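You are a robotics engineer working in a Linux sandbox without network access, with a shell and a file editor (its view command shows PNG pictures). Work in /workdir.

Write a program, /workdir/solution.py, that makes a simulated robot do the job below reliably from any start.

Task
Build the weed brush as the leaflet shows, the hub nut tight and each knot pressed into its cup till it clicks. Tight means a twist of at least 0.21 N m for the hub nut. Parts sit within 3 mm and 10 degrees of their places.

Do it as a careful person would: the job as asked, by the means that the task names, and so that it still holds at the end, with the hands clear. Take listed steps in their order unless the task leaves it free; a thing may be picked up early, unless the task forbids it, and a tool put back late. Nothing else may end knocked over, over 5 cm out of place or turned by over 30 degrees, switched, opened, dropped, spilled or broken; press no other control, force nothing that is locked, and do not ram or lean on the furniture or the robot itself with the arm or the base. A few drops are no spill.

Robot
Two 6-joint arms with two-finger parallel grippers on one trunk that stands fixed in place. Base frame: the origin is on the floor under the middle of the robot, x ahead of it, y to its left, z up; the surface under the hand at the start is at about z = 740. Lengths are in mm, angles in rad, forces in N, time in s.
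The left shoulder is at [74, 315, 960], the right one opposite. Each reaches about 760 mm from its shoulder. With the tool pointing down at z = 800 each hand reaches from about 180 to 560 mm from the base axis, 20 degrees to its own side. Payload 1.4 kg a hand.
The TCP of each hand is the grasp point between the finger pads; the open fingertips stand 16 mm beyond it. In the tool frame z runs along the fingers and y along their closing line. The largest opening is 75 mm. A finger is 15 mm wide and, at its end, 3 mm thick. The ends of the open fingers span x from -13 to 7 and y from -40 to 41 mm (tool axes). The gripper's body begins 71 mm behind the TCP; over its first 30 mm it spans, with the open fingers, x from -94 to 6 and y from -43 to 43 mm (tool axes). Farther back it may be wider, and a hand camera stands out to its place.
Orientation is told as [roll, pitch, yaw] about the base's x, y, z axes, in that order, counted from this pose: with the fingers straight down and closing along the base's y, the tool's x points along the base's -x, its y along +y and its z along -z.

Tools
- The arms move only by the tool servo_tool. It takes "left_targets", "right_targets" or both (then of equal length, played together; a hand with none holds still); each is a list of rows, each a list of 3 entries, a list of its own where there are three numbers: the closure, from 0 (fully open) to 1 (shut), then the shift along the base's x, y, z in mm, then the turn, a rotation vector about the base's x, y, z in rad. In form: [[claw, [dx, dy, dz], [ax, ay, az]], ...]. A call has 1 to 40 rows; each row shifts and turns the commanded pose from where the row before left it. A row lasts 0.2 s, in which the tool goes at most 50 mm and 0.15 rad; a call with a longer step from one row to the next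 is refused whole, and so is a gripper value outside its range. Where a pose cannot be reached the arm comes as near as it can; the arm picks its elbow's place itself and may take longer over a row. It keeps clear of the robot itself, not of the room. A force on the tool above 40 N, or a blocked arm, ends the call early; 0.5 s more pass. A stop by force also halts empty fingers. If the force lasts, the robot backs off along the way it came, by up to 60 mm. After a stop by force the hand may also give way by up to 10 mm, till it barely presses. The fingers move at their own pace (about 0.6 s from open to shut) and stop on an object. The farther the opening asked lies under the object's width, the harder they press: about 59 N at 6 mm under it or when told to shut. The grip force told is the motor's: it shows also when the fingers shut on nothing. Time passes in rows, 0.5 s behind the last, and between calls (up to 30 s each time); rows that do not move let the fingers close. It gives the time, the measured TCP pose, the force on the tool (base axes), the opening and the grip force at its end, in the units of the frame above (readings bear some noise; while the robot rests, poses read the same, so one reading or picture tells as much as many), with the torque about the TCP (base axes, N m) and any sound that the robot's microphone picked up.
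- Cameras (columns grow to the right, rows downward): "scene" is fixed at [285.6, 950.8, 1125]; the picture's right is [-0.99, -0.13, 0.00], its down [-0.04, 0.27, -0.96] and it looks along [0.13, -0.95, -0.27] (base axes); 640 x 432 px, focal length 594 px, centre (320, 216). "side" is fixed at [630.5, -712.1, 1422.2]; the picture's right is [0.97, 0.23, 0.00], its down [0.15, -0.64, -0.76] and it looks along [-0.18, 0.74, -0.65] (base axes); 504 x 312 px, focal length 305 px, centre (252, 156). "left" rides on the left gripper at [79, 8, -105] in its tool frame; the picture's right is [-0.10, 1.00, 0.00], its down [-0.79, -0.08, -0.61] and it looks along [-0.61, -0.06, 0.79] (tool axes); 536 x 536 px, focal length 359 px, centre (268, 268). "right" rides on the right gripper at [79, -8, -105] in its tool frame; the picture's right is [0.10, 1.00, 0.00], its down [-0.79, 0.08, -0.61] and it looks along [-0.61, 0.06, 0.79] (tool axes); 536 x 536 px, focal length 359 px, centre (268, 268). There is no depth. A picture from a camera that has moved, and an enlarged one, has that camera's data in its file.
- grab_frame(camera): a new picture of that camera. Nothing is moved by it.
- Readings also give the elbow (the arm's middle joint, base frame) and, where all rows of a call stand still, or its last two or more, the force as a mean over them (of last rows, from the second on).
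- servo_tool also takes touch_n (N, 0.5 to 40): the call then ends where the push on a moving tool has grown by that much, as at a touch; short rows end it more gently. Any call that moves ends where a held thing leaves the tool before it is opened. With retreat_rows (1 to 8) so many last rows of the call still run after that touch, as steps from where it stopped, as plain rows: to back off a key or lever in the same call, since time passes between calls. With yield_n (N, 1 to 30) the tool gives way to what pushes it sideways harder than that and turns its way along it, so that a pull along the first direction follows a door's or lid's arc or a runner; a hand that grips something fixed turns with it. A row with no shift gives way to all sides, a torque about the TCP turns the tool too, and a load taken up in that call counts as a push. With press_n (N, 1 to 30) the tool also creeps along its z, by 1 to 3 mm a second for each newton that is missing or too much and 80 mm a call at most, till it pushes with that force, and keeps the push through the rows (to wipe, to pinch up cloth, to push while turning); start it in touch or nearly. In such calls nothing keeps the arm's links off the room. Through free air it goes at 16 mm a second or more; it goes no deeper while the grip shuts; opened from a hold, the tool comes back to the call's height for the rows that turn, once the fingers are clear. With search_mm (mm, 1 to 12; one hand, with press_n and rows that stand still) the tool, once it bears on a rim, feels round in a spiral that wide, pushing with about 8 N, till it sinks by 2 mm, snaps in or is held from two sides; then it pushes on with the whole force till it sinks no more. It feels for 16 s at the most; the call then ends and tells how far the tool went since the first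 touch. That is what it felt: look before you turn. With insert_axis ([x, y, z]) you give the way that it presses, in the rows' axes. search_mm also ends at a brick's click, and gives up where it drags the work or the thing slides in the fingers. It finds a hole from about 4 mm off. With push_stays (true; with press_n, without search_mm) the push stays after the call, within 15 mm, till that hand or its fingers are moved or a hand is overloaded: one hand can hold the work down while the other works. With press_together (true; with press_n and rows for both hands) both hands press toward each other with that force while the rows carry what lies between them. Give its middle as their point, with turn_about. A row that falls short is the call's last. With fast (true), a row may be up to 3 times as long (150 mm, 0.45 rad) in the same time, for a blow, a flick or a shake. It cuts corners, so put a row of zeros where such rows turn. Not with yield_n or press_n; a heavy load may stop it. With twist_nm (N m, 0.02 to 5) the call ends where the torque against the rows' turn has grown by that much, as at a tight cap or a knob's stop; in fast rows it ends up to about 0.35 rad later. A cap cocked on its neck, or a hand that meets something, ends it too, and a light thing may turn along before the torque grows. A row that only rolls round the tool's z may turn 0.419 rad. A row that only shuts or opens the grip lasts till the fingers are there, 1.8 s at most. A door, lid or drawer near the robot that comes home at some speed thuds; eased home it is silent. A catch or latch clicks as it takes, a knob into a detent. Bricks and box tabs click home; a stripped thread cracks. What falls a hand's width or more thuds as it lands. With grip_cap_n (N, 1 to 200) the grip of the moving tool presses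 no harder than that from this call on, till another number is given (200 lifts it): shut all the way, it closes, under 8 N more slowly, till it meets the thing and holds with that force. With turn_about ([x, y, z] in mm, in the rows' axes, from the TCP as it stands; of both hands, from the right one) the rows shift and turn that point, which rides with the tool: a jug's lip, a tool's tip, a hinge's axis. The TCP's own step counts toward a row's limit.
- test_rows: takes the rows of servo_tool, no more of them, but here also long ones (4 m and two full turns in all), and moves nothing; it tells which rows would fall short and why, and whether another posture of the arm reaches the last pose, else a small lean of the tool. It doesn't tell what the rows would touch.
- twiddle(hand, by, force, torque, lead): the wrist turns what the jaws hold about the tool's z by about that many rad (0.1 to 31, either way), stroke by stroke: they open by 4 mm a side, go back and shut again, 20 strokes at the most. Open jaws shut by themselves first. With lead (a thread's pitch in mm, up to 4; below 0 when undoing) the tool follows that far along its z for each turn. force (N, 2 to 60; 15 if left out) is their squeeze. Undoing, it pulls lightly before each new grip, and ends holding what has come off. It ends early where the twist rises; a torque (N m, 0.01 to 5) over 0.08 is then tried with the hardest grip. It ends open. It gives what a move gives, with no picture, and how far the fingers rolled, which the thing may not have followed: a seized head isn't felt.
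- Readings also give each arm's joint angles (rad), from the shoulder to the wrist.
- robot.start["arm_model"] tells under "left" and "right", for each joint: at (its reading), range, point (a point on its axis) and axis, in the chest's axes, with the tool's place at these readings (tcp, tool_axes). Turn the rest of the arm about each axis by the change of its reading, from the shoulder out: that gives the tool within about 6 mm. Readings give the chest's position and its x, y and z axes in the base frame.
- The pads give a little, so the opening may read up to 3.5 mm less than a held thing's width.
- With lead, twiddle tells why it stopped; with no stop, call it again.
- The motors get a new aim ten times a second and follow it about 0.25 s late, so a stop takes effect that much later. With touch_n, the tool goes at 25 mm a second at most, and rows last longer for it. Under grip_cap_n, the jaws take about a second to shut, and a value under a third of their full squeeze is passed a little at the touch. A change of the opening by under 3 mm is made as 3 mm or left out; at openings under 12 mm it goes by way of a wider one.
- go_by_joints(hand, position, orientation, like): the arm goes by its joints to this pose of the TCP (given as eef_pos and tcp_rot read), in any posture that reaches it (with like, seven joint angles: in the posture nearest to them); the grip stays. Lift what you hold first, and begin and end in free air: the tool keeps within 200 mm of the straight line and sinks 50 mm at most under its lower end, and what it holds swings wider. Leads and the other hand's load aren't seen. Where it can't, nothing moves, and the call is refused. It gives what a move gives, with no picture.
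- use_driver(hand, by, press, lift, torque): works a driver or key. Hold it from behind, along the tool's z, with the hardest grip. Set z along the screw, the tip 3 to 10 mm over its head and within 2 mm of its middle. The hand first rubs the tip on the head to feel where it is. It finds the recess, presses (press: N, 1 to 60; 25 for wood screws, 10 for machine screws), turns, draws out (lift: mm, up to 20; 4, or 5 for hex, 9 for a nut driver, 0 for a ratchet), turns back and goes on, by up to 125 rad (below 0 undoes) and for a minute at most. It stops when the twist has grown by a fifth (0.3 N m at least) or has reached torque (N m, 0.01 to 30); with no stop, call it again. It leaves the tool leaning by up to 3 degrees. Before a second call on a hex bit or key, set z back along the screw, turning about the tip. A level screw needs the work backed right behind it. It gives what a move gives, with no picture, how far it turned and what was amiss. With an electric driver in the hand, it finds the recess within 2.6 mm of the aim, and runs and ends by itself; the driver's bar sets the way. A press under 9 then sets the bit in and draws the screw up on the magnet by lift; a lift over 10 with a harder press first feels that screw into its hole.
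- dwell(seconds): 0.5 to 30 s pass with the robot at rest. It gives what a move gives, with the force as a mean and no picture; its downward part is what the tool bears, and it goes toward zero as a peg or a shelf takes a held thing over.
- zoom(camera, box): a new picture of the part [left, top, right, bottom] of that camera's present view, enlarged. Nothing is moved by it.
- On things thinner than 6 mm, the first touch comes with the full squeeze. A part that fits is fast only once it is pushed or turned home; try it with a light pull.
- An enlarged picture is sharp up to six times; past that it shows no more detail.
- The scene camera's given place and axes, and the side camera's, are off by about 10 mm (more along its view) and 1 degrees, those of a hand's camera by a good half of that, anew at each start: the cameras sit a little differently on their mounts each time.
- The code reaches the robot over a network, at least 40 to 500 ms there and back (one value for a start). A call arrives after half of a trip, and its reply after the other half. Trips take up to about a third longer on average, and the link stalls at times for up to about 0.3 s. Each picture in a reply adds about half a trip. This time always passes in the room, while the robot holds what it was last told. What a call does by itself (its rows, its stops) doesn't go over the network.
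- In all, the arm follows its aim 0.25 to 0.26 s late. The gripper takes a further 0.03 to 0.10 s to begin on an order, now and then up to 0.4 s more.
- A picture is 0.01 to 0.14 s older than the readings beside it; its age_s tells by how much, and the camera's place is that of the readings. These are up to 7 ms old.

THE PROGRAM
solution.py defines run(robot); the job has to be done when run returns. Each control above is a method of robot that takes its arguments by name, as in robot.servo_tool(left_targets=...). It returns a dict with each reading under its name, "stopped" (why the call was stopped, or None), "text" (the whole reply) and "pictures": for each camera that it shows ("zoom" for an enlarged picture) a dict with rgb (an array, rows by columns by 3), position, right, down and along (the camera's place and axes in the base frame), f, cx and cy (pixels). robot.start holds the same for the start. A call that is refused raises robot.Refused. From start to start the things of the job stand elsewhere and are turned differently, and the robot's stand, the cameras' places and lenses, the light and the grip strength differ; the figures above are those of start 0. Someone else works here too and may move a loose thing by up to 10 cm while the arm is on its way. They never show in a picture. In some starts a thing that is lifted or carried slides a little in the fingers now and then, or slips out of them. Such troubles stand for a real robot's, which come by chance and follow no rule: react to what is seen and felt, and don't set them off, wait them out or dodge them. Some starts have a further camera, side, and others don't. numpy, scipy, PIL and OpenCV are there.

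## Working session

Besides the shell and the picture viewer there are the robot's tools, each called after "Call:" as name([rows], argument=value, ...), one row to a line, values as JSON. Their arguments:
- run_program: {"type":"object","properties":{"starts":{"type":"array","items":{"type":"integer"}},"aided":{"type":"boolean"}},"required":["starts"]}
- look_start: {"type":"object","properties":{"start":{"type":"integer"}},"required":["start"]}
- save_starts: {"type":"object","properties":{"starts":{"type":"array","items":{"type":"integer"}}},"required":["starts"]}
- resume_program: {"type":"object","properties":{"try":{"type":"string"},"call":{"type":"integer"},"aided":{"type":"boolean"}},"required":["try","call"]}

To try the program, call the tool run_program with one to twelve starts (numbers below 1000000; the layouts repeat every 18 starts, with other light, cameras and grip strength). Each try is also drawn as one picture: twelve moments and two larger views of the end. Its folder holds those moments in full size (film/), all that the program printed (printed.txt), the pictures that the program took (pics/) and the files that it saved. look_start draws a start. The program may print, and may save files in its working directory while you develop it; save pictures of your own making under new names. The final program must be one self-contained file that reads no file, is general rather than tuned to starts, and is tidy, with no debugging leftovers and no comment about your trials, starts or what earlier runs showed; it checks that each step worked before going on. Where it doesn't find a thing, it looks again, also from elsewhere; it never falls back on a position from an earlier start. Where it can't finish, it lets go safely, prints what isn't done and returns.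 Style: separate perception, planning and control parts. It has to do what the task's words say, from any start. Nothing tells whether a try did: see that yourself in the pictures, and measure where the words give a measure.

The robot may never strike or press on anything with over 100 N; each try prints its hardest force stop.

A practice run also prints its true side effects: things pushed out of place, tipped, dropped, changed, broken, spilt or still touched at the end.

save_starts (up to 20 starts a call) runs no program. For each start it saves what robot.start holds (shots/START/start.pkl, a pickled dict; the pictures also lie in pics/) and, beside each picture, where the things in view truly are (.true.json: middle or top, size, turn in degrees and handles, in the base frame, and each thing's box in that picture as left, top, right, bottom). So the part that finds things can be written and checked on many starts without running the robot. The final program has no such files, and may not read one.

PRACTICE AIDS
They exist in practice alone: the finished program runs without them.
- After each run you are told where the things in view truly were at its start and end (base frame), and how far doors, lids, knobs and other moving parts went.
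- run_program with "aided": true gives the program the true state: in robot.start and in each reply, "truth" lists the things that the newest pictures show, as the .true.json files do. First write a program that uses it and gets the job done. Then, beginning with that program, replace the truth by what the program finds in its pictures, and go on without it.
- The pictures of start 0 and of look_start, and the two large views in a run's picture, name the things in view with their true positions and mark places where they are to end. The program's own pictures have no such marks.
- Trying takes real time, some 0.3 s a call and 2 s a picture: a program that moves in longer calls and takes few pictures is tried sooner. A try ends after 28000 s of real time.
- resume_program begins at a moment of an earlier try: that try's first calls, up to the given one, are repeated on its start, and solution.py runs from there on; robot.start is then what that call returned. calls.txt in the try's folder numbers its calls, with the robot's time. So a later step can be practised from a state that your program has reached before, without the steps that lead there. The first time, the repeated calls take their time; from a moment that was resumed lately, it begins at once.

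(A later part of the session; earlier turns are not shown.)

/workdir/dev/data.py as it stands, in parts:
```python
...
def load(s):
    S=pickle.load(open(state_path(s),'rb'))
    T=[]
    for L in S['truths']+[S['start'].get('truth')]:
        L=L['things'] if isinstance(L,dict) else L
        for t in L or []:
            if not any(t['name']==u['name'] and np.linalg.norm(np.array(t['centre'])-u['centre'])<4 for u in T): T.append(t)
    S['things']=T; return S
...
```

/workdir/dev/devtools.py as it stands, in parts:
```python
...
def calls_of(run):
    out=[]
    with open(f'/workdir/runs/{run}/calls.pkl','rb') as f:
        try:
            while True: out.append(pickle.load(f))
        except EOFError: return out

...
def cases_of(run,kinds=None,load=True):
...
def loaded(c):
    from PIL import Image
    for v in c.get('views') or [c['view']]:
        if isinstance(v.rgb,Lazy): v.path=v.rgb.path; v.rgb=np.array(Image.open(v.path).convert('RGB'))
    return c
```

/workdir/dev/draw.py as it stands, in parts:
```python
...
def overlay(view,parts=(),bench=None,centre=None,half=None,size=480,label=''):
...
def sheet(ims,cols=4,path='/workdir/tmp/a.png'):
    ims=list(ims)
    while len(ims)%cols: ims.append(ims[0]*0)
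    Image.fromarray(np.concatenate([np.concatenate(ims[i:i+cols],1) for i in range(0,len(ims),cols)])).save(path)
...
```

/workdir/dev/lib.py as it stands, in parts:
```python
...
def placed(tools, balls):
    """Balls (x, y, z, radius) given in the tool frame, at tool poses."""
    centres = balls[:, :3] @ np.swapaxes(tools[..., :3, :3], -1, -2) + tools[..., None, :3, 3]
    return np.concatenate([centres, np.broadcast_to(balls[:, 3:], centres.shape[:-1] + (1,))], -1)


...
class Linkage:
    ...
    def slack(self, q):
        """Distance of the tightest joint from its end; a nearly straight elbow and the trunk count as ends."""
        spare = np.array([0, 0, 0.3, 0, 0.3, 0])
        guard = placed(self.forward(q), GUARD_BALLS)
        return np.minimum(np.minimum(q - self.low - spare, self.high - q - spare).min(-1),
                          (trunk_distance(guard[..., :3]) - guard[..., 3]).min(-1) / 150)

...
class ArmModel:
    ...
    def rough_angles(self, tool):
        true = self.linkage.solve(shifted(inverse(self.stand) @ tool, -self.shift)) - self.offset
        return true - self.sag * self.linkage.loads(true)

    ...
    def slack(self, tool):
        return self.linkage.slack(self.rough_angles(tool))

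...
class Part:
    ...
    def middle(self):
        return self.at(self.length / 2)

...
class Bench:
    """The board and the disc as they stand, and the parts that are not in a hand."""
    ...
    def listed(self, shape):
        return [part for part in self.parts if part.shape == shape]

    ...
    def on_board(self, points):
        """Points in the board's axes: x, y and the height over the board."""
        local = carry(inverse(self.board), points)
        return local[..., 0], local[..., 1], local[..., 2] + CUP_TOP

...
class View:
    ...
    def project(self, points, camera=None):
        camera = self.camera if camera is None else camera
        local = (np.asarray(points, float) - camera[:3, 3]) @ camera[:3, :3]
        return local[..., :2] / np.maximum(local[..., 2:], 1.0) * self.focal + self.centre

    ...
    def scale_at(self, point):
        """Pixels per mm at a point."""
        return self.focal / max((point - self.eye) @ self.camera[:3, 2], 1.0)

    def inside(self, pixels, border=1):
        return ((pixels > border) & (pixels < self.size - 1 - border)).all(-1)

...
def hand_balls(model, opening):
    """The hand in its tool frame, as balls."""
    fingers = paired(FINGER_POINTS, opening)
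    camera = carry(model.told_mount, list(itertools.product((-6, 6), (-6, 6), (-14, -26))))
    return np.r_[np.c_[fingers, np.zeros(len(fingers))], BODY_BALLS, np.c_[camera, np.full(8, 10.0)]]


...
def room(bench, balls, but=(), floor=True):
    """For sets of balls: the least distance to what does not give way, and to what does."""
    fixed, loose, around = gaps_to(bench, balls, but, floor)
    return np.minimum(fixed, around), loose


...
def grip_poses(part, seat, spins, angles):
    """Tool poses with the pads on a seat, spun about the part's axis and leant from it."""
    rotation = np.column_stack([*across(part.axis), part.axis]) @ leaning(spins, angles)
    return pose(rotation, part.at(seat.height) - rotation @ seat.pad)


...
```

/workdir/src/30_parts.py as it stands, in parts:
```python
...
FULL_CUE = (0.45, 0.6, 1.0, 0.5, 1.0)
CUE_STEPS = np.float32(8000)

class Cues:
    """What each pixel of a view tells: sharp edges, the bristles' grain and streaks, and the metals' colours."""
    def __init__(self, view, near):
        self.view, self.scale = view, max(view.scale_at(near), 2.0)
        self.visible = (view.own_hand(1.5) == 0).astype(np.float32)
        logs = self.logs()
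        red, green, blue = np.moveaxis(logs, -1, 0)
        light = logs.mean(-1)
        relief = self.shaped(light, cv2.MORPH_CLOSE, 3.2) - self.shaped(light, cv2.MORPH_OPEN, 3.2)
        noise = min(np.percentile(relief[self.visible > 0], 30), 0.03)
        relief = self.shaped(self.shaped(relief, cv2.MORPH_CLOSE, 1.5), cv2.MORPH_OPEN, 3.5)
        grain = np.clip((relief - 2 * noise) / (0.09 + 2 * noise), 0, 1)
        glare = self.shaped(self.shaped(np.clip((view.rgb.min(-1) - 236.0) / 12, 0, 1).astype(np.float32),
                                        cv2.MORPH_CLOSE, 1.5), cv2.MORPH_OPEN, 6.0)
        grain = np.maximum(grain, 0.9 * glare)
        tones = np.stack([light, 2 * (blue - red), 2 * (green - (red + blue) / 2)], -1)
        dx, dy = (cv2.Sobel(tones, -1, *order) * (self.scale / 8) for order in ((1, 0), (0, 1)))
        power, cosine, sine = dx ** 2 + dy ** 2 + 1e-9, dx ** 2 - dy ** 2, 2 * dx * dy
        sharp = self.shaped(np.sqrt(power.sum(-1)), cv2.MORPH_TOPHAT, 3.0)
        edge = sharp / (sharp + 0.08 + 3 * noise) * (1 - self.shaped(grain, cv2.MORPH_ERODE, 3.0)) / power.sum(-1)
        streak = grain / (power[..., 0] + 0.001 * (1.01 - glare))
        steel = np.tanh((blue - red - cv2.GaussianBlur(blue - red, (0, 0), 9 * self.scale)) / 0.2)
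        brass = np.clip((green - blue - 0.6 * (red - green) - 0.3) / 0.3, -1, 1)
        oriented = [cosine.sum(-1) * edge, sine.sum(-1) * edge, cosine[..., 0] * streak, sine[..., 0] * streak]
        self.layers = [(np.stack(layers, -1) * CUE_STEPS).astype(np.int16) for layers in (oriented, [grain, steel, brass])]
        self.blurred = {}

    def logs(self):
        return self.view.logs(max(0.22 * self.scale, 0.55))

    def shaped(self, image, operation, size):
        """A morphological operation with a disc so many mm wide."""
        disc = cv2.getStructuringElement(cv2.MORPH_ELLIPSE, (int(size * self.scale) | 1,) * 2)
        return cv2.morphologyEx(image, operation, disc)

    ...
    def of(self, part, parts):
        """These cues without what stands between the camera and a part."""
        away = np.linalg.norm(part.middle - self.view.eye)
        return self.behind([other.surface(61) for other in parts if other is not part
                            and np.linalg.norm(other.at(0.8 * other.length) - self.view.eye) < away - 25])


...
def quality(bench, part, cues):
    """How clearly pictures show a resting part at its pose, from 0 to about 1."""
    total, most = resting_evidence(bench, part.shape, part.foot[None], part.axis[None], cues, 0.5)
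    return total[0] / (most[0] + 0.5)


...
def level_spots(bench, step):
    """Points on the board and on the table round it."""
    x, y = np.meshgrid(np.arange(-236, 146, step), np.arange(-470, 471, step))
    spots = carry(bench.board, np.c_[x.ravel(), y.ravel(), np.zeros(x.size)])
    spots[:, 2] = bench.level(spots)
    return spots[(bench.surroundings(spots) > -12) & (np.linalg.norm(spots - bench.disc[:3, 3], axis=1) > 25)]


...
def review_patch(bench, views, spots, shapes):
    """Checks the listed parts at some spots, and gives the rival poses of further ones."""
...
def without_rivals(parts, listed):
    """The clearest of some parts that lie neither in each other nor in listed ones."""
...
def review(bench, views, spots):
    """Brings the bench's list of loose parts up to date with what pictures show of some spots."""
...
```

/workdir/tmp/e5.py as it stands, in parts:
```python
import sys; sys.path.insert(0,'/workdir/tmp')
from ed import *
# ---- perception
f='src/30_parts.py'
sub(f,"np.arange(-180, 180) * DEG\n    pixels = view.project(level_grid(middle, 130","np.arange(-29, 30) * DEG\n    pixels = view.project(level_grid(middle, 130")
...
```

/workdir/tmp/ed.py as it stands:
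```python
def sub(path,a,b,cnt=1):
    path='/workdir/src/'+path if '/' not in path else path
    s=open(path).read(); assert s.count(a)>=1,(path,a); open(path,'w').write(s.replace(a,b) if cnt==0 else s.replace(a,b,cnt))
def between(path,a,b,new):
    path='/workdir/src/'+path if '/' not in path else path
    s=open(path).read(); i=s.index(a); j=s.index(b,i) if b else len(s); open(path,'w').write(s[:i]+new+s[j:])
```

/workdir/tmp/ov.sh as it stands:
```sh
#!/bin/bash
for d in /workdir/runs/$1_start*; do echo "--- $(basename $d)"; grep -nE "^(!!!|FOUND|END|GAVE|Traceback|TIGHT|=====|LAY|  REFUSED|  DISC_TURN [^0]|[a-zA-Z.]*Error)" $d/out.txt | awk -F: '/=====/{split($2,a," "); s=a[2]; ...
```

```bash
cd /workdir; python3 - <<'EOF'
import sys; sys.path.insert(0,'/workdir/tmp')
from ed import *
sub('30_parts.py','''        relief = self.shaped(self.shaped(relief, cv2.MORPH_CLOSE, 1.5), cv2.MORPH_OPEN, 3.5)
''','''        relief = self.shaped(self.shaped(relief, cv2.MORPH_CLOSE, 1.5), cv2.MORPH_OPEN, 3.5)
        whiteness = np.clip((self.shaped(logs.min(-1), cv2.MORPH_CLOSE, 2.0) - np.log(WH[0] + 15)) / WH[1], 0, 1)
        relief *= 1 + WH[2] * self.shaped(whiteness, cv2.MORPH_OPEN, 6.0)
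''')
sub('30_parts.py','CUE_STEPS = ','WH = [195, 0.12, 1.5]\nCUE_STEPS = ')
EOF
python3 build.py; cat > tmp/surv.py <<'EOF'
import sys; sys.path.insert(0,'/workdir/dev')
from data import *
exec(sys.argv[2])
for s in range(18+int(sys.argv[1]),36,2):
    S=load(s); b=Bench(S['disc']); _,ref=pickle.load(open(f'tmp/bench{s}.pkl','rb'))
    spots=level_spots(b,3.0); found=without_rivals([p for patch in np.array_split(spots,len(spots)//5000+1) for p in review_patch(b,S['views'],patch,['knot'])],[])
    true=[np.array(t['centre']) for t in S['things'] if t['name'].endswith('knot')]+[k.middle for k in ref.listed('knot') if k.score>0.45]
    ok=[min(np.linalg.norm(p.middle-t) for t in true)<7 for p in found]
    T=sorted((round(p.clearness,2),p.colour[:2]) for p,o in zip(found,ok) if o); F=sorted([(round(p.clearness,2),*p.middle[:2].round().astype(int)) for p,o in zip(found,ok) if not o])[::-1]
    print(s,len(T),*[f'{a}{c}' for a,c in T[:4]],'| false',*F[:3],flush=True)
EOF
run(){ (./py tmp/surv.py 0 "$1" > tmp/s0.txt 2>&1 & ./py tmp/surv.py 1 "$1" > tmp/s1.txt 2>&1; wait); sort -n tmp/s0.txt tmp/s1.txt; }; time run "lib.WH[2]=0"; run "pass"; ./py tmp/miss2.py | grep -v streak
```

```text
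                                                                                                                             ^^^^^^^
                                                                                                                             ^^^^^^^
    true=[np.array(t['centre']) for t in S['things'] if t['name'].endswith('knot')]+[k.middle for k in ref.listed('knot') if k.score>0.45]
    true=[np.array(t['centre']) for t in S['things'] if t['name'].endswith('knot')]+[k.middle for k in ref.listed('knot') if k.score>0.45]
  File "/workdir/tmp/surv.py", line 7, in <module>
  File "/workdir/tmp/surv.py", line 7, in <module>
AttributeError: 'Part' object has no attribute 'score'
AttributeError: 'Part' object has no attribute 'score'
Traceback (most recent call last):
Traceback (most recent call last):
  File "/workdir/tmp/surv.py", line 7, in <module>
  File "/workdir/tmp/surv.py", line 7, in <module>
AttributeError: 'Part' object has no attribute 'score'
AttributeError: 'Part' object has no attribute 'score'
Traceback (most recent call last):
Traceback (most recent call last):
414 2 q 0.4533520302195521 [325.23 361.42 758.75] [-0.96 -0.27  0.09] per view [0.48, 0.39] score [3.37] restless [0.] pooled [0.75 0.77 0.78]
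   found [(array([325.19, 361.36, 758.75]), 0.45)]
455 3 q 0.3498463622188468 [325.36 361.03 758.75] [-0.96 -0.27  0.09] per view [0.2, 0.07, 0.6] score [2.21] restless [0.] pooled [0.58 0.54 0.45]
   found []
493 2 q 0.48998842408394117 [324.78 361.48 758.75] [-0.97 -0.23  0.09] per view [0.61, -0.07] score [2.5] restless [0.] pooled [0.55 0.79 0.76]
   found [(array([324.77, 361.45, 758.75]), 0.49)]
real	0m9.926s
user	0m19.287s
sys	0m0.292s
```

```bash
cd /workdir; sed -i "s/ if k.score>0.45\]/]/" tmp/surv.py
run(){ (./py tmp/surv.py 0 "$1" > tmp/s0.txt 2>&1 & ./py tmp/surv.py 1 "$1" > tmp/s1.txt 2>&1; wait); sort -n tmp/s0.txt tmp/s1.txt; }; time run "lib.WH[2]=0" > tmp/A.txt; run "lib.WH[:]=[190,0.12,2.2]" > tmp/B.txt; paste -d'\n' tmp/A.txt tmp/B.txt; sed -i 's/^run=/lib.WH[:]=[190,0.12,2.2]; run=/' tmp/miss2.py; ./py tmp/miss2.py | grep -v streak
```

```text
18 18 0.56bl 0.59bl 0.64bl 0.65bl | false
18 18 0.56bl 0.59bl 0.64bl 0.65bl | false
19 18 0.5wh 0.52br 0.58bl 0.61bl | false
19 18 0.52br 0.53wh 0.58bl 0.62bl | false
20 18 0.39bl 0.45wh 0.51bl 0.54wh | false
20 18 0.39bl 0.45wh 0.5bl 0.58br | false
21 18 0.46bl 0.49wh 0.52bl 0.54br | false
21 18 0.46bl 0.5wh 0.52bl 0.54br | false
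22 18 0.58bl 0.59br 0.59wh 0.64br | false
22 18 0.58bl 0.59br 0.59wh 0.64br | false
23 18 0.46bl 0.57bl 0.61wh 0.62wh | false
23 18 0.46bl 0.57bl 0.61wh 0.64wh | false
24 18 0.54wh 0.59bl 0.6br 0.62wh | false
24 18 0.54wh 0.59bl 0.59br 0.62wh | false
25 18 0.49br 0.56br 0.57br 0.58wh | false
25 18 0.49br 0.56br 0.57br 0.58wh | false
26 17 0.49wh 0.57wh 0.57wh 0.58br | false
26 18 0.54wh 0.57wh 0.58br 0.6br | false
27 18 0.52br 0.54bl 0.55br 0.56wh | false
27 18 0.52br 0.54bl 0.55br 0.56wh | false
28 18 0.52wh 0.53br 0.53br 0.54br | false
28 18 0.49br 0.53br 0.53br 0.53wh | false
29 18 0.46bl 0.46wh 0.54bl 0.54wh | false
29 18 0.46bl 0.47wh 0.54bl 0.55bl | false
30 18 0.57bl 0.58br 0.61wh 0.63wh | false
30 18 0.57bl 0.57br 0.61wh 0.63wh | false
31 18 0.36bl 0.49wh 0.51br 0.54wh | false
31 18 0.36bl 0.51br 0.54wh 0.56bl | false
32 18 0.57wh 0.62bl 0.64bl 0.64br | false
32 18 0.57wh 0.62bl 0.63br 0.64bl | false
33 18 0.32bl 0.48br 0.56bl 0.58wh | false
33 18 0.32bl 0.48br 0.56bl 0.58wh | false
34 18 0.52wh 0.55wh 0.62wh 0.65bl | false
34 18 0.55wh 0.59bl 0.62wh 0.62wh | false
35 18 0.56br 0.57wh 0.58bl 0.63wh | false
35 18 0.54br 0.56wh 0.58bl 0.63 | false
414 2 q 0.4940165502476315 [325.24 361.41 758.75] [-0.96 -0.27  0.09] per view [0.5, 0.45] score [3.68] restless [0.] pooled [0.83 0.86 0.88]
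   found [(array([325.21, 361.37, 758.75]), 0.49), (array([314.39, 357.45, 758.75]), 0.29)]
455 3 q 0.4103365085890403 [325.33 361.07 758.75] [-0.96 -0.27  0.09] per view [0.28, 0.11, 0.64] score [2.82] restless [0.] pooled [0.71 0.66 0.58]
   found [(array([325.33, 361.09, 758.75]), 0.41)]
493 2 q 0.5468016933414318 [324.84 361.47 758.75] [-0.97 -0.23  0.09] per view [0.67, -0.04] score [2.87] restless [0.] pooled [0.68 0.87 0.86]
   found [(array([324.81, 361.47, 758.75]), 0.55), (array([309.19, 362.81, 779.5 ]), 0.3)]
real	1m27.705s
user	2m53.225s
sys	0m0.602s
```

```bash
cd /workdir; python3 - <<'EOF'
import sys; sys.path.insert(0,'/workdir/tmp')
from ed import *
sub('30_parts.py','WH = [195, 0.12, 1.5]\n','')
sub('30_parts.py','np.log(WH[0] + 15)) / WH[1], 0, 1)','np.log(205)) / 0.12, 0, 1)')
sub('30_parts.py','1 + WH[2] * self','1 + 2.2 * self')
EOF
python3 build.py; cat > tmp/weak.py <<'EOF'
import sys; sys.path.insert(0,'/workdir/dev')
from draw import *
import data
ims=[]
for s in (33,31,20,21,29):
    S=data.load(s); b=Bench(S['disc']); review(b,S['views'],level_spots(b,3.0))
    p=min(b.listed('knot'),key=lambda p:p.clearness); print(s,p.middle,p.axis,p.clearness,[ (t['centre'],t.get('tilt')) for t in S['things'] if np.linalg.norm(t['centre']-p.middle)<12])
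    V=sorted([v for v in S['views'] if v.inside(v.project(p.middle),5)],key=lambda v:-v.scale_at(p.middle))[:2]
    for v in (V*2)[:2]:
        k=Cues(v,p.middle).of(p,b.parts); ims.append(overlay(v,[(p,(0,255,0))] if len(ims)%2 else [],centre=p.middle,half=55,size=320,label=f"{s} q{quality(b,p,[k]):.2f} sc{v.scale_at(p.middle):.1f}"))
sheet(ims[::2]+ims[1::2],5)
EOF
./py tmp/weak.py
```

```text
33 [ 483.03 -116.97  758.75] [ 0.91 -0.41  0.09] 0.3189369283541775 []
31 [532.54 280.92 779.5 ] [0. 0. 1.] 0.3584869590609083 [([530.0, 281.0, 779.0], 0)]
20 [ 481.11 -270.84  779.5 ] [0. 0. 1.] 0.3894021776812879 []
21 [ 515.69 -126.06  758.75] [ 0.99 -0.1   0.09] 0.45759988401708457 []
29 [480.92 280.93 779.5 ] [0. 0. 1.] 0.4614908449014814 [([480.0, 281.0, 779.0], 0)]
```

View /workdir/tmp/a.png

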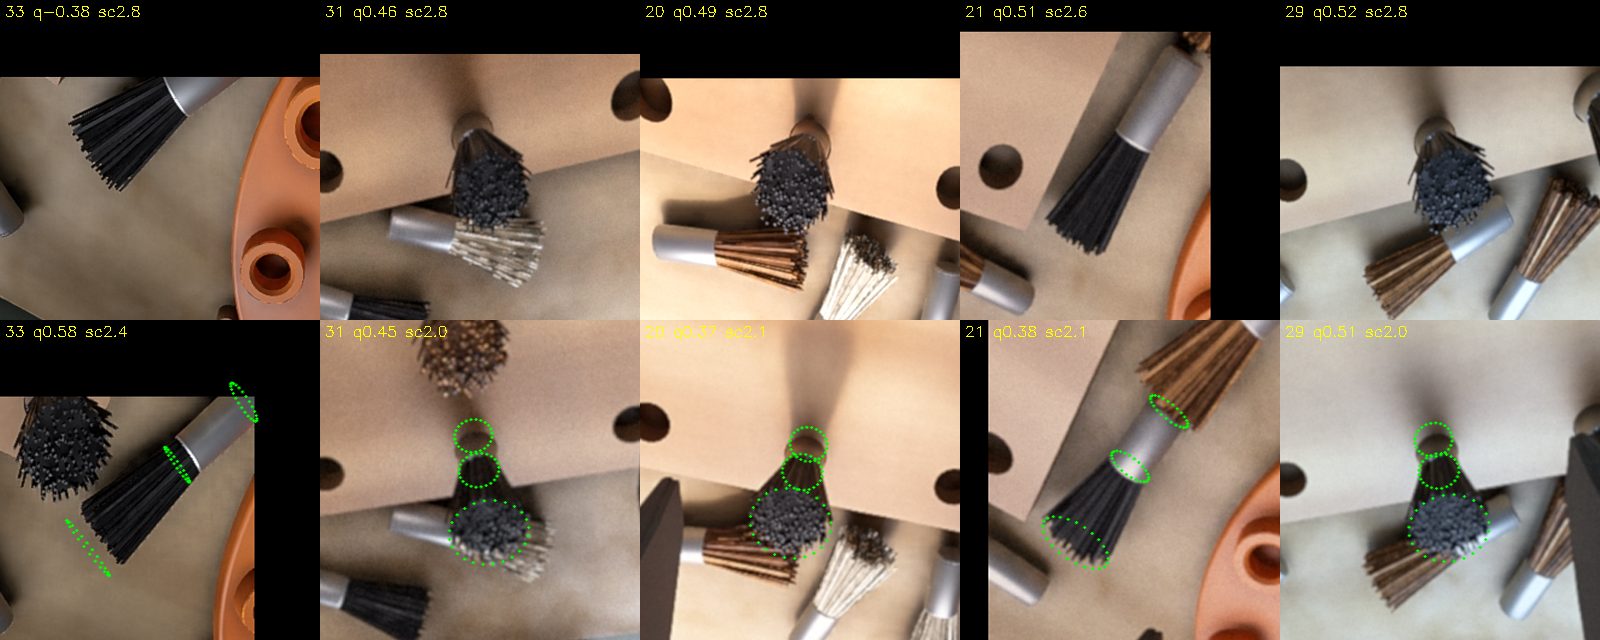

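```bash
cd /workdir; n=$(grep -n "===== 21" runs/032_start88/out.txt | cut -d: -f1); grep -n -v "^ *#\|^      off" runs/032_start88/out.txt | awk -F: -v n=$n '$1>=n-45' | cut -c1-200 | head -60; ls runs/032_start88/job_* | tail -30 | tr '\n' ' '; echo; grep -n -v "^ *#\|^      off" runs/032_start55/out.txt | tail -42 | cut -c1-200; grep -n "knot" runs/032_start55/printed.txt | tail -3
```

```text
1722:  take True 11.3 part in tool [ 4.34  3.05 13.71] [-0.82 -0.    0.57]
1725:PASS from right to seat 52.0
1729:  inhand q 0.86 dfoot [ 4.29  0.78 -5.26] dtop [ 3.18  2.58 -7.72] black knot [394.75  69.15 884.22] ax=[0.39 0.83 0.4 ] tilt=66.4
1737:  take True 22.3 part in tool [0.2  0.38 6.31] [-0.5  -0.01 -0.87]
1741:ENTER left [452.46 -69.44 759.5 ] lean 30
1747:  disc (array([549.6, -44.3]), 44.98) []
1748:  disc (array([548.6, -44.2]), 44.73) []
1749:  inhand q 1.11 dfoot [-1.48  3.24  2.82] dtop [-3.03  3.15  2.8 ] black knot [449.7  -67.69 824.11] ax=[-0.02 -0.    1.  ] tilt=1.3
1753:  height 6.1 foot off [0.08 0.75] axis [0. 0. 1.]
1754:  height 6.1 foot off [0.08 0.75] axis [0. 0. 1.]
1761:SAVED job_1078 t=2344.5 cpu=140 rss=328 clock=18:17
1762:===== 21 press in black knot 6
1763:!!! no hand can bring a black knot to a cup ['_run_module_as_main', '_run_code', '<module>', 'run', 'whole', 'go_on', 'persist', 'fit_knot']
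1764:Trouble: no hand can bring a black knot to a cup.
1768:  DISC_TURN 0
1769:  disc None []
1773:  DISC_TURN -1
1774:  disc (array([549.7, -45. ]), 44.23) []
1775:!!! no hand can bring a black knot to a cup ['_run_module_as_main', '_run_code', '<module>', 'run', 'whole', 'go_on', 'persist', 'fit_knot']
1776:Traceback (most recent call last):
1777:  File "/workdir/dev/devtools.py", line 114, in whole
1778:    go_on(job,R,job.step,last)
1779:    ~~~~~^^^^^^^^^^^^^^^^^^^^^
1780:  File "/workdir/dev/devtools.py", line 93, in go_on
1781:    print('=====',k,steps[k][0]); ok=job.persist(steps[k][1]); job.step=k+1
1782:                                     ~~~~~~~~~~~^^^^^^^^^^^^^
1783:  File "/workdir/dev/lib.py", line 2695, in persist
1784:    step()
1785:    ~~~~^^
1786:  File "/workdir/dev/lib.py", line 2672, in fit_knot
1787:    raise Trouble(f"no hand can bring a {colour} knot to a cup")
1788:          ~~~~~~~^^^^^^^^^^^^^^^^^^^^^^^^^^^^^^^^^^^^^^^^^^^^^^^
1789:  File "/workdir/dev/devtools.py", line 106, in init
1790:    if count[0]>n: raise Enough()
1791:                   ^^^^^^^^^^^^^^
1792:devtools.Enough
runs/032_start88/job_1004.pkl runs/032_start88/job_1040.pkl runs/032_start88/job_1078.pkl runs/032_start88/job_120.pkl runs/032_start88/job_143.pkl runs/032_start88/job_235.pkl runs/032_start88/job_238.pkl runs/032_start88/job_269.pkl runs/032_start88/job_295.pkl runs/032_start88/job_318.pkl runs/032_start88/job_338.pkl runs/032_start88/job_374.pkl runs/032_start88/job_475.pkl runs/032_start88/job_506.pkl runs/032_start88/job_628.pkl runs/032_start88/job_673.pkl runs/032_start88/job_700.pkl runs/032_start88/job_730.pkl runs/032_start88/job_77.pkl runs/032_start88/job_833.pkl runs/032_start88/job_852.pkl runs/032_start88/job_885.pkl 
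1535:  disc (array([505.6,  27.7]), -0.46) []
1536:!!! no hand can bring a black knot to a cup ['_run_module_as_main', '_run_code', '<module>', 'run', 'whole', 'go_on', 'persist', 'fit_knot']
1537:Trouble: no hand can bring a black knot to a cup.
1540:  DISC_TURN 0
1541:  disc (array([505.6,  27.8]), -0.51) []
1542:!!! no hand can bring a black knot to a cup ['_run_module_as_main', '_run_code', '<module>', 'run', 'whole', 'go_on', 'persist', 'fit_knot']
1543:Trouble: no hand can bring a black knot to a cup.
1546:  DISC_TURN 0
1547:  disc (array([505.8,  27.8]), -0.48) []
1625:!!! no loose black knot is to be seen ['_run_code', '<module>', 'run', 'whole', 'go_on', 'persist', 'fit_knot', 'find']
1626:Trouble: no loose black knot is to be seen.
1629:  DISC_TURN 0
1630:  disc (array([505.8,  27.9]), -0.53) []
1670:!!! no hand can bring a black knot to a cup ['_run_module_as_main', '_run_code', '<module>', 'run', 'whole', 'go_on', 'persist', 'fit_knot']
1671:Trouble: no hand can bring a black knot to a cup.
1674:  DISC_TURN 0
1675:  disc (array([505.5,  27.6]), -0.46) []
1676:!!! no hand can bring a black knot to a cup ['_run_module_as_main', '_run_code', '<module>', 'run', 'whole', 'go_on', 'persist', 'fit_knot']
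1677:Trouble: no hand can bring a black knot to a cup.
1680:  DISC_TURN 0
1681:  disc (array([505.7,  27.7]), -0.45) []
1759:!!! no loose black knot is to be seen ['_run_code', '<module>', 'run', 'whole', 'go_on', 'persist', 'fit_knot', 'find']
1760:Traceback (most recent call last):
1761:  File "/workdir/dev/devtools.py", line 114, in whole
1762:    go_on(job,R,job.step,last)
1763:    ~~~~~^^^^^^^^^^^^^^^^^^^^^
1764:  File "/workdir/dev/devtools.py", line 93, in go_on
1765:    print('=====',k,steps[k][0]); ok=job.persist(steps[k][1]); job.step=k+1
1766:                                     ~~~~~~~~~~~^^^^^^^^^^^^^
1767:  File "/workdir/dev/lib.py", line 2695, in persist
1768:    step()
1769:    ~~~~^^
1770:  File "/workdir/dev/lib.py", line 2670, in fit_knot
1771:    errand = next_errand(self.bench, self.models, self.find("knot", colour), cups)
1772:                                                  ~~~~~~~~~^^^^^^^^^^^^^^^^
1773:  File "/workdir/dev/lib.py", line 2353, in find
1774:    raise Trouble(f"no loose {colour} {shape} is to be seen")
1775:          ~~~~~~~^^^^^^^^^^^^^^^^^^^^^^^^^^^^^^^^^^^^^^^^^^^^
1776:  File "/workdir/dev/devtools.py", line 106, in init
1777:    if count[0]>n: raise Enough()
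1778:                   ^^^^^^^^^^^^^^
1779:devtools.Enough
```

```bash
cd /workdir; cat > tmp/far.py <<'EOF'
import sys; sys.path.insert(0,'/workdir/dev')
from draw import *
job=pickle.load(open('runs/032_start88/job_1078.pkl','rb')); b=job.bench
print(b.board)
k=[p for p in b.parts if not p.fitted]; print([(p.name,p.middle,p.axis,p.failures,p.clearness,b.on_board(p.middle)) for p in k])
k=k[0]
for name,m in job.models.items():
    print(name,m.linkage.base,np.linalg.norm((k.middle-m.linkage.base)[:2]),m.linkage.upper,m.linkage.fore,m.linkage.wrist,m.linkage.hand,m.linkage.bend/DEG,m.offset/DEG)
    for seat in (FERRULE,HEAD):
        spins,angles=(g.ravel() for g in np.meshgrid(np.arange(0,360,5)*DEG,np.arange(-175,180,5)*DEG))
        T=grip_poses(k,seat,spins,angles); sl=m.slack(T)/DEG; gap=room(b,placed(T,hand_balls(m,seat.width+12)[2*len(FINGER_POINTS):]),[k])[0]
        ok=np.flatnonzero((sl>-10)&(gap>0)&(T[:,2,2]<-0.1)&(abs(T[:,2,1])<0.5))
        print(' seat',seat.height,len(ok))
        for a in np.unique(angles[ok]):
            i=ok[angles[ok]==a]; i=i[sl[i].argmax()]; print('    ang',round(a/DEG),'slack',sl[i].round(1),'z',T[i,2,2].round(2),'y_z',T[i,2,1].round(2),'gap',gap[i].round(1),(m.rough_angles(T[i])/DEG).round())
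EOF
./py tmp/far.py | awk 'NR<8 || /seat|left|right/ || (NR%2==0)'; grep -n "black knot \[7[4-9]" runs/032_start88/out.txt | cut -c1-220; for c in $(cat tmp/ov.sh >/dev/null; echo); do :; done; python3 - <<'EOF'
import sys,pickle,glob
sys.path.insert(0,'/workdir/dev')
EOF
cat > tmp/far55.py <<'EOF'
import sys; sys.path.insert(0,'/workdir/dev')
from draw import *
C=[c for c in cases_of('032_start55',['review'],load=False)]
for c in C[-6:]: print(c['n'],len(c['views']),[(p.name,p.middle,p.axis,round(p.clearness,2)) for p in c['bench'].parts if not p.fitted])
EOF
./py tmp/far55.py
```

```text
[[  0.71  -0.71   0.   548.39]
 [  0.71   0.71   0.   -45.13]
 [  0.     0.     1.   771.  ]
 [  0.     0.     0.     1.  ]]
[('black knot', array([ 783.47, -146.15,  758.75]), array([-0.94, -0.34,  0.09]), 1, 0.5480443305462299, (array(94.88), array(-237.63), 9.75))]
left [ 60.1 300.2 960. ] 849.9968636656906 264.0088256100542 252.31335676099275 73.98034033478679 [ 44.02  -0.02 166.32] 13.743143768755456 [ 0.38  1.03 -0.07 -4.88  0.25  1.53]
 seat 11.5 0
 seat 52.0 0
right [  60.1 -299.8  960. ] 739.5113318968284 263.9972158944106 252.18941294193937 73.93090064649023 [ 43.98  -0.01 166.31] 13.75345395478053 [0.07 0.51 0.1  2.07 1.06 0.01]
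 seat 11.5 0
 seat 52.0 0
814 1 [('black knot', array([ 588.34, -117.57,  758.75]), array([ 0.53, -0.84,  0.09]), 0.86), ('black knot', array([426.72, 222.19, 787.5 ]), array([-0.06,  0.02,  1.  ]), 0.63)]
846 2 [('black knot', array([426.72, 222.19, 787.5 ]), array([-0.06,  0.02,  1.  ]), 0.63)]
852 3 []
893 18 []
934 18 [('white knot', array([337.35, 338.94, 758.75]), array([-0.02,  1.  ,  0.09]), 0.44)]
972 18 []
```

```bash
cd /workdir; n=$(grep -n "black knot cannot be taken" runs/032_start88/out.txt | head -1| cut -d: -f1); grep -n -v "^      off" runs/032_start88/out.txt | awk -F: -v n=$n '$1>=n-32 && $1<=n+8' | cut -c1-180; cat > tmp/far2.py <<'EOF'
import sys; sys.path.insert(0,'/workdir/dev')
from draw import *
last=None
for n,name,k,r in calls_of('032_start88'):
    t=r.get('truth'); t=t['things'] if isinstance(t,dict) else t
    L=sorted((x['name'],x['centre'],x.get('yaw')) for x in t or [] if x['centre'][0]>690 and 'knot' in x['name'])
    if L and L!=last: print(n,L); last=L
EOF
./py tmp/far2.py | cut -c1-250 | tail -12
```

```text
1669:  disc (array([549.3, -44.6]), 44.74) []
1670:  inhand q 0.53 dfoot [-3.06  1.86  0.21] dtop [1.43 1.37 0.05] black knot [575.35  55.24 819.01] ax=[ 0.07 -0.    1.  ] tilt=4.1
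1671:    #1028 t=2235.3  l[8] p=[573.0, 58.4, 821.7] F=[1.3, -0.4, 0.0] Mz=-0.01 w=22.9   
1673:    #1029 t=2237.4  l[6] p=[573.5, 57.8, 815.0] F=[-1.2, 0.8, 4.5] Mz=0.0 w=22.9   
1674:  height 12.1 foot off [ 1.4  -0.74] axis [-0.  0.  1.]
1675:    #1030 t=2239.9  l[8] p=[573.2, 58.8, 814.6] F=[-0.7, 0.3, 4.7] Mz=0.02 w=22.9   
1676:  height 11.7 foot off [ 0.99 -0.2 ] axis [-0.01  0.    1.  ]
1677:    #1031 t=2242.5  l[9] p=[573.3, 58.2, 832.3] F=[-0.1, 0.2, -0.8] Mz=0.03 w=22.9   
1679:    #1032 zoom left
1680:    #1033 zoom right
1681:  disc (array([549.7, -43.8]), 44.67) []
1682:  disc (array([549.4, -44.8]), 44.7) []
1683:  inhand q 0.43 dfoot [-0.05  0.01 -0.44] dtop [-0.56  0.43 -0.45] black knot [576.6   52.97 818.86] ax=[-0.01  0.01  1.  ] tilt=0.9
1684:    #1034 t=2245.8  l[4] p=[572.6, 58.0, 824.7] F=[0.7, -0.7, 0.4] Mz=0.01 w=22.9   
1686:    #1035 t=2248.1  l[7] p=[573.4, 59.3, 813.7] F=[-2.2, 0.2, 2.2] Mz=0.02 w=22.9   
1687:  height 10.0 foot off [-0.24 -0.59] axis [-0.  0.  1.]
1688:    #1036 t=2250.6  l[8] p=[572.1, 60.2, 805.5] F=[0.0, -0.5, 1.2] Mz=0.01 w=22.9   
1689:  height 1.6 foot off [-2.2   0.15] axis [0.01 0.   1.  ]
1690:    #1037 t=2252.5  l[5] p=[571.9, 59.1, 804.4] F=[-0.4, 0.2, 7.6] Mz=-0.02 w=22.9   
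1691:    #1038 t=2255.7  l[9] p=[573.1, 58.5, 804.2] F=[-0.6, 0.7, 1.6] Mz=-0.03 w=22.9  stopped in row 9 (left hand): the arm was blocked; the commanded pose is now the measured o
1692:    #1039 t=2257.1  l[2] p=[571.0, 59.8, 802.1] F=[0.2, 0.1, -0.8] Mz=0.04 w=34.7   
1693:    #1040 t=2258.8  l[4] p=[544.1, 74.4, 837.2] F=[2.9, -1.2, -0.8] Mz=0.04 w=34.7   
1695:SAVED job_1040 t=2258.8 cpu=137 rss=328 clock=18:14
1696:===== 20 press in black knot 5
1697:PICK right black knot [ 773.39 -149.6   758.75] [-0.93 -0.37  0.09] seat 52.0 angle -35 open 31.5 cost 11.0
1698:    #1041 t=2262.8  l[14] p=[279.6, 394.9, 984.1] F=[-0.9, -0.3, 0.6] Mz=0.0 w=34.7   
1699:    #1042 t=2266.3  r[13] p=[693.1, -162.6, 819.5] F=[-0.8, -0.4, 0.3] Mz=-0.01 w=47.0   
1700:    #1043 zoom right
1701:!!! the black knot cannot be taken as planned ['run', 'whole', 'go_on', 'persist', 'fit_knot', 'pick', 'inspect']
1702:Trouble: the black knot cannot be taken as planned.
1703:    #1045 t=2269.5  r[5] p=[655.4, -162.9, 841.7] F=[0.3, 0.7, -1.3] Mz=0.01 w=47.0   
1705:    #1046 t=2273.2  r[14] p=[276.6, -404.0, 985.1] F=[1.4, -0.7, 1.1] Mz=-0.02 w=47.0   
1706:    #1047 t=2277.7  l[18] p=[492.3, -2.8, 906.6] F=[-0.3, 0.3, 0.3] Mz=-0.01 w=74.9   
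1707:    #1048 zoom left
1708:  DISC_TURN 0
1709:  disc (array([550.1, -43.8]), 44.73) []
1 [('brown knot', [715.0, -99.0, 758.0], -121.0)]
737 [('brown knot', [718.0, -97.0, 759.0], -115.0)]
738 [('brown knot', [717.0, -97.0, 758.0], -123.0)]
739 [('brown knot', [723.0, -92.0, 759.0], 27.0)]
800 [('brown knot', [720.0, -93.0, 766.0], 27.0)]
```

```bash
cd /workdir; cat > tmp/far3.py <<'EOF'
import sys; sys.path.insert(0,'/workdir/dev')
from draw import *
import data
job=pickle.load(open('runs/032_start88/job_1078.pkl','rb')); new=[p for p in job.bench.parts if not p.fitted][0]
ims=[]
for c in cases_of('032_start88',['review'],load=False):
    if c['n']==1043 or len(c['views'])>5:
        loaded(c); old=min(c['bench'].parts,key=lambda p:np.linalg.norm(p.middle-new.middle))
        for v in c['views']:
            if v.inside(v.project(new.middle),5): ims.append(overlay(v,[(old,(0,255,0)),(new,(255,0,0))],centre=new.middle,half=70,size=480,label=f"{c['n']} eye {v.eye.round()}"))
S=data.load(34); _,ref=pickle.load(open('tmp/bench34.pkl','rb')); print([(p.name,p.middle) for p in ref.parts if p.middle[0]>700],[t for t in S['things'] if t['centre'][0]>700])
for v in S['views']:
    if v.inside(v.project(new.middle),5): ims.append(overlay(v,[(old,(0,255,0)),(new,(255,0,0))],centre=new.middle,half=70,size=480,label=f"survey34 eye {v.eye.round()}"))
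sheet(ims[:3],3)
EOF
./py tmp/far3.py
```

```text
[('brown knot', array([714.8 , -98.04, 758.75])), ('black knot', array([ 794.57, -311.36,  758.75])), ('black knot', array([ 774.07, -149.99,  758.75]))] [{'name': 'brown knot', 'centre': [715.0, -99.0, 758.0], 'size': [25.0, 25.0, 61.0], 'yaw': -121.0, 'tilt': 85, 'foot_top_z': [741.0, 776.0]}]
```

View /workdir/tmp/a.png

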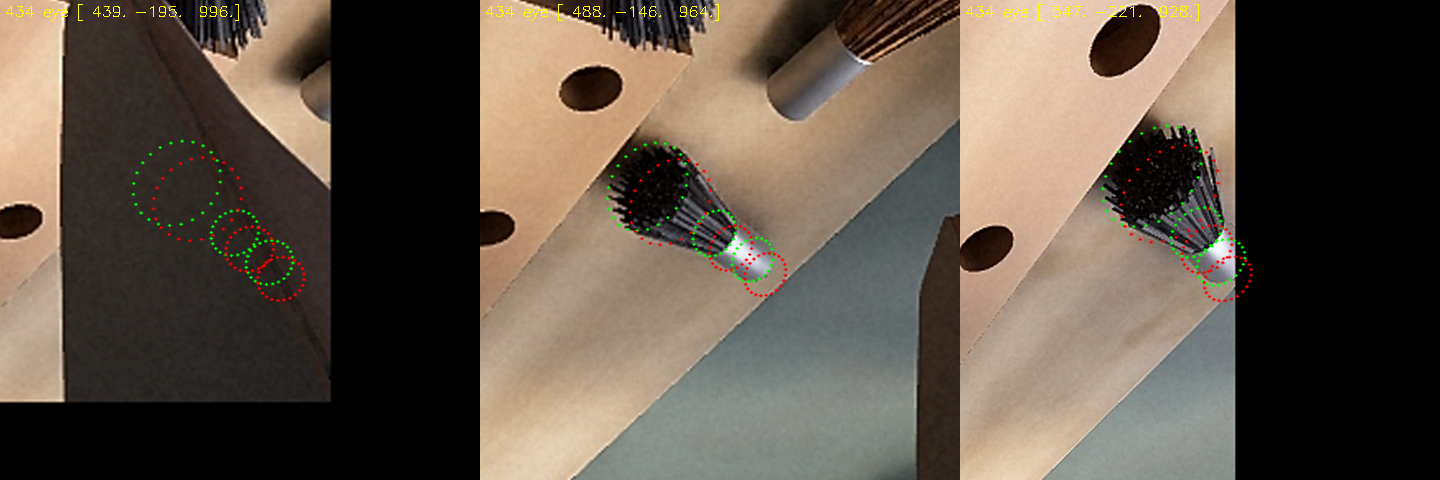

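```bash
cd /workdir; sed -i "s/if c\['n'\]==1043 or len(c\['views'\])>5:/if c['n']==1043:/; s/^S=data.load(34).*/print(old.middle,old.axis); b=c0['bench']; v=c0['views'][0]; K=[Cues(v,old.middle)]; print(quality(b,old,K),quality(b,new,K),v.angles\/DEG,refined(b,old,K).middle,refined(b,old,K,True).middle); ims.append(cv2.resize(v.rgb,(480,480))); sheet(ims,2); sys.exit()/; s/loaded(c); old/c0=c; loaded(c); old/" tmp/far3.py; ./py tmp/far3.py
```

```text
[ 773.39 -149.6   758.75] [-0.93 -0.37  0.09]
0.4310584162930702 0.5357729178063687 [ 16.11  59.36  69.95  -4.87   8.52 -24.39] [ 782.96 -146.55  758.75] [ 776.56 -149.    759.99]
```

View /workdir/tmp/a.png

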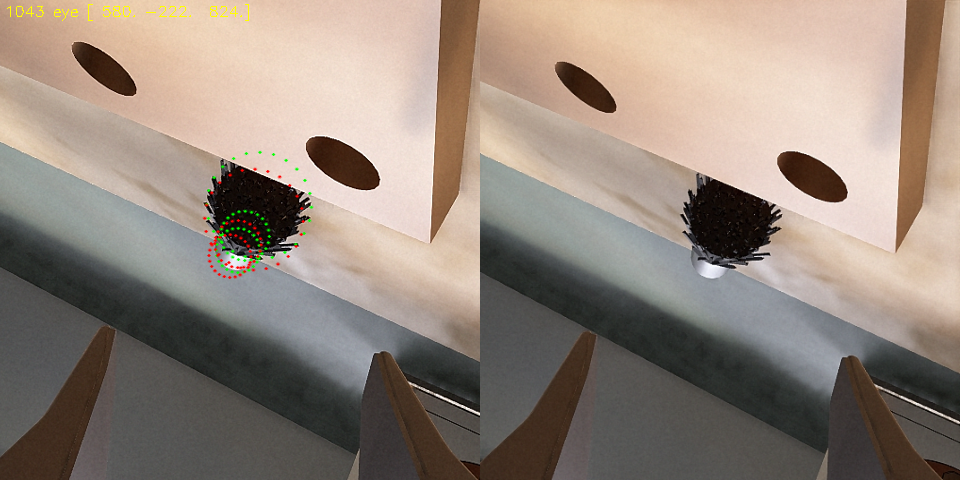

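```bash
cd /workdir; wc src/*.py dev/devtools.py
```

```text
   302   1656  12906 src/10_base.py
   140    821   6633 src/15_bench.py
   384   2301  19045 src/20_view.py
   584   4041  31080 src/30_parts.py
    69    433   3180 src/40_plan.py
   345   2166  16093 src/45_grips.py
   228   1674  12865 src/50_moves.py
   222   1093   9980 src/60_control.py
   166    801   7630 src/70_scout.py
   409   2151  20074 src/80_job.py
   160    609   9792 dev/devtools.py
  3009  17746 149278 total
```

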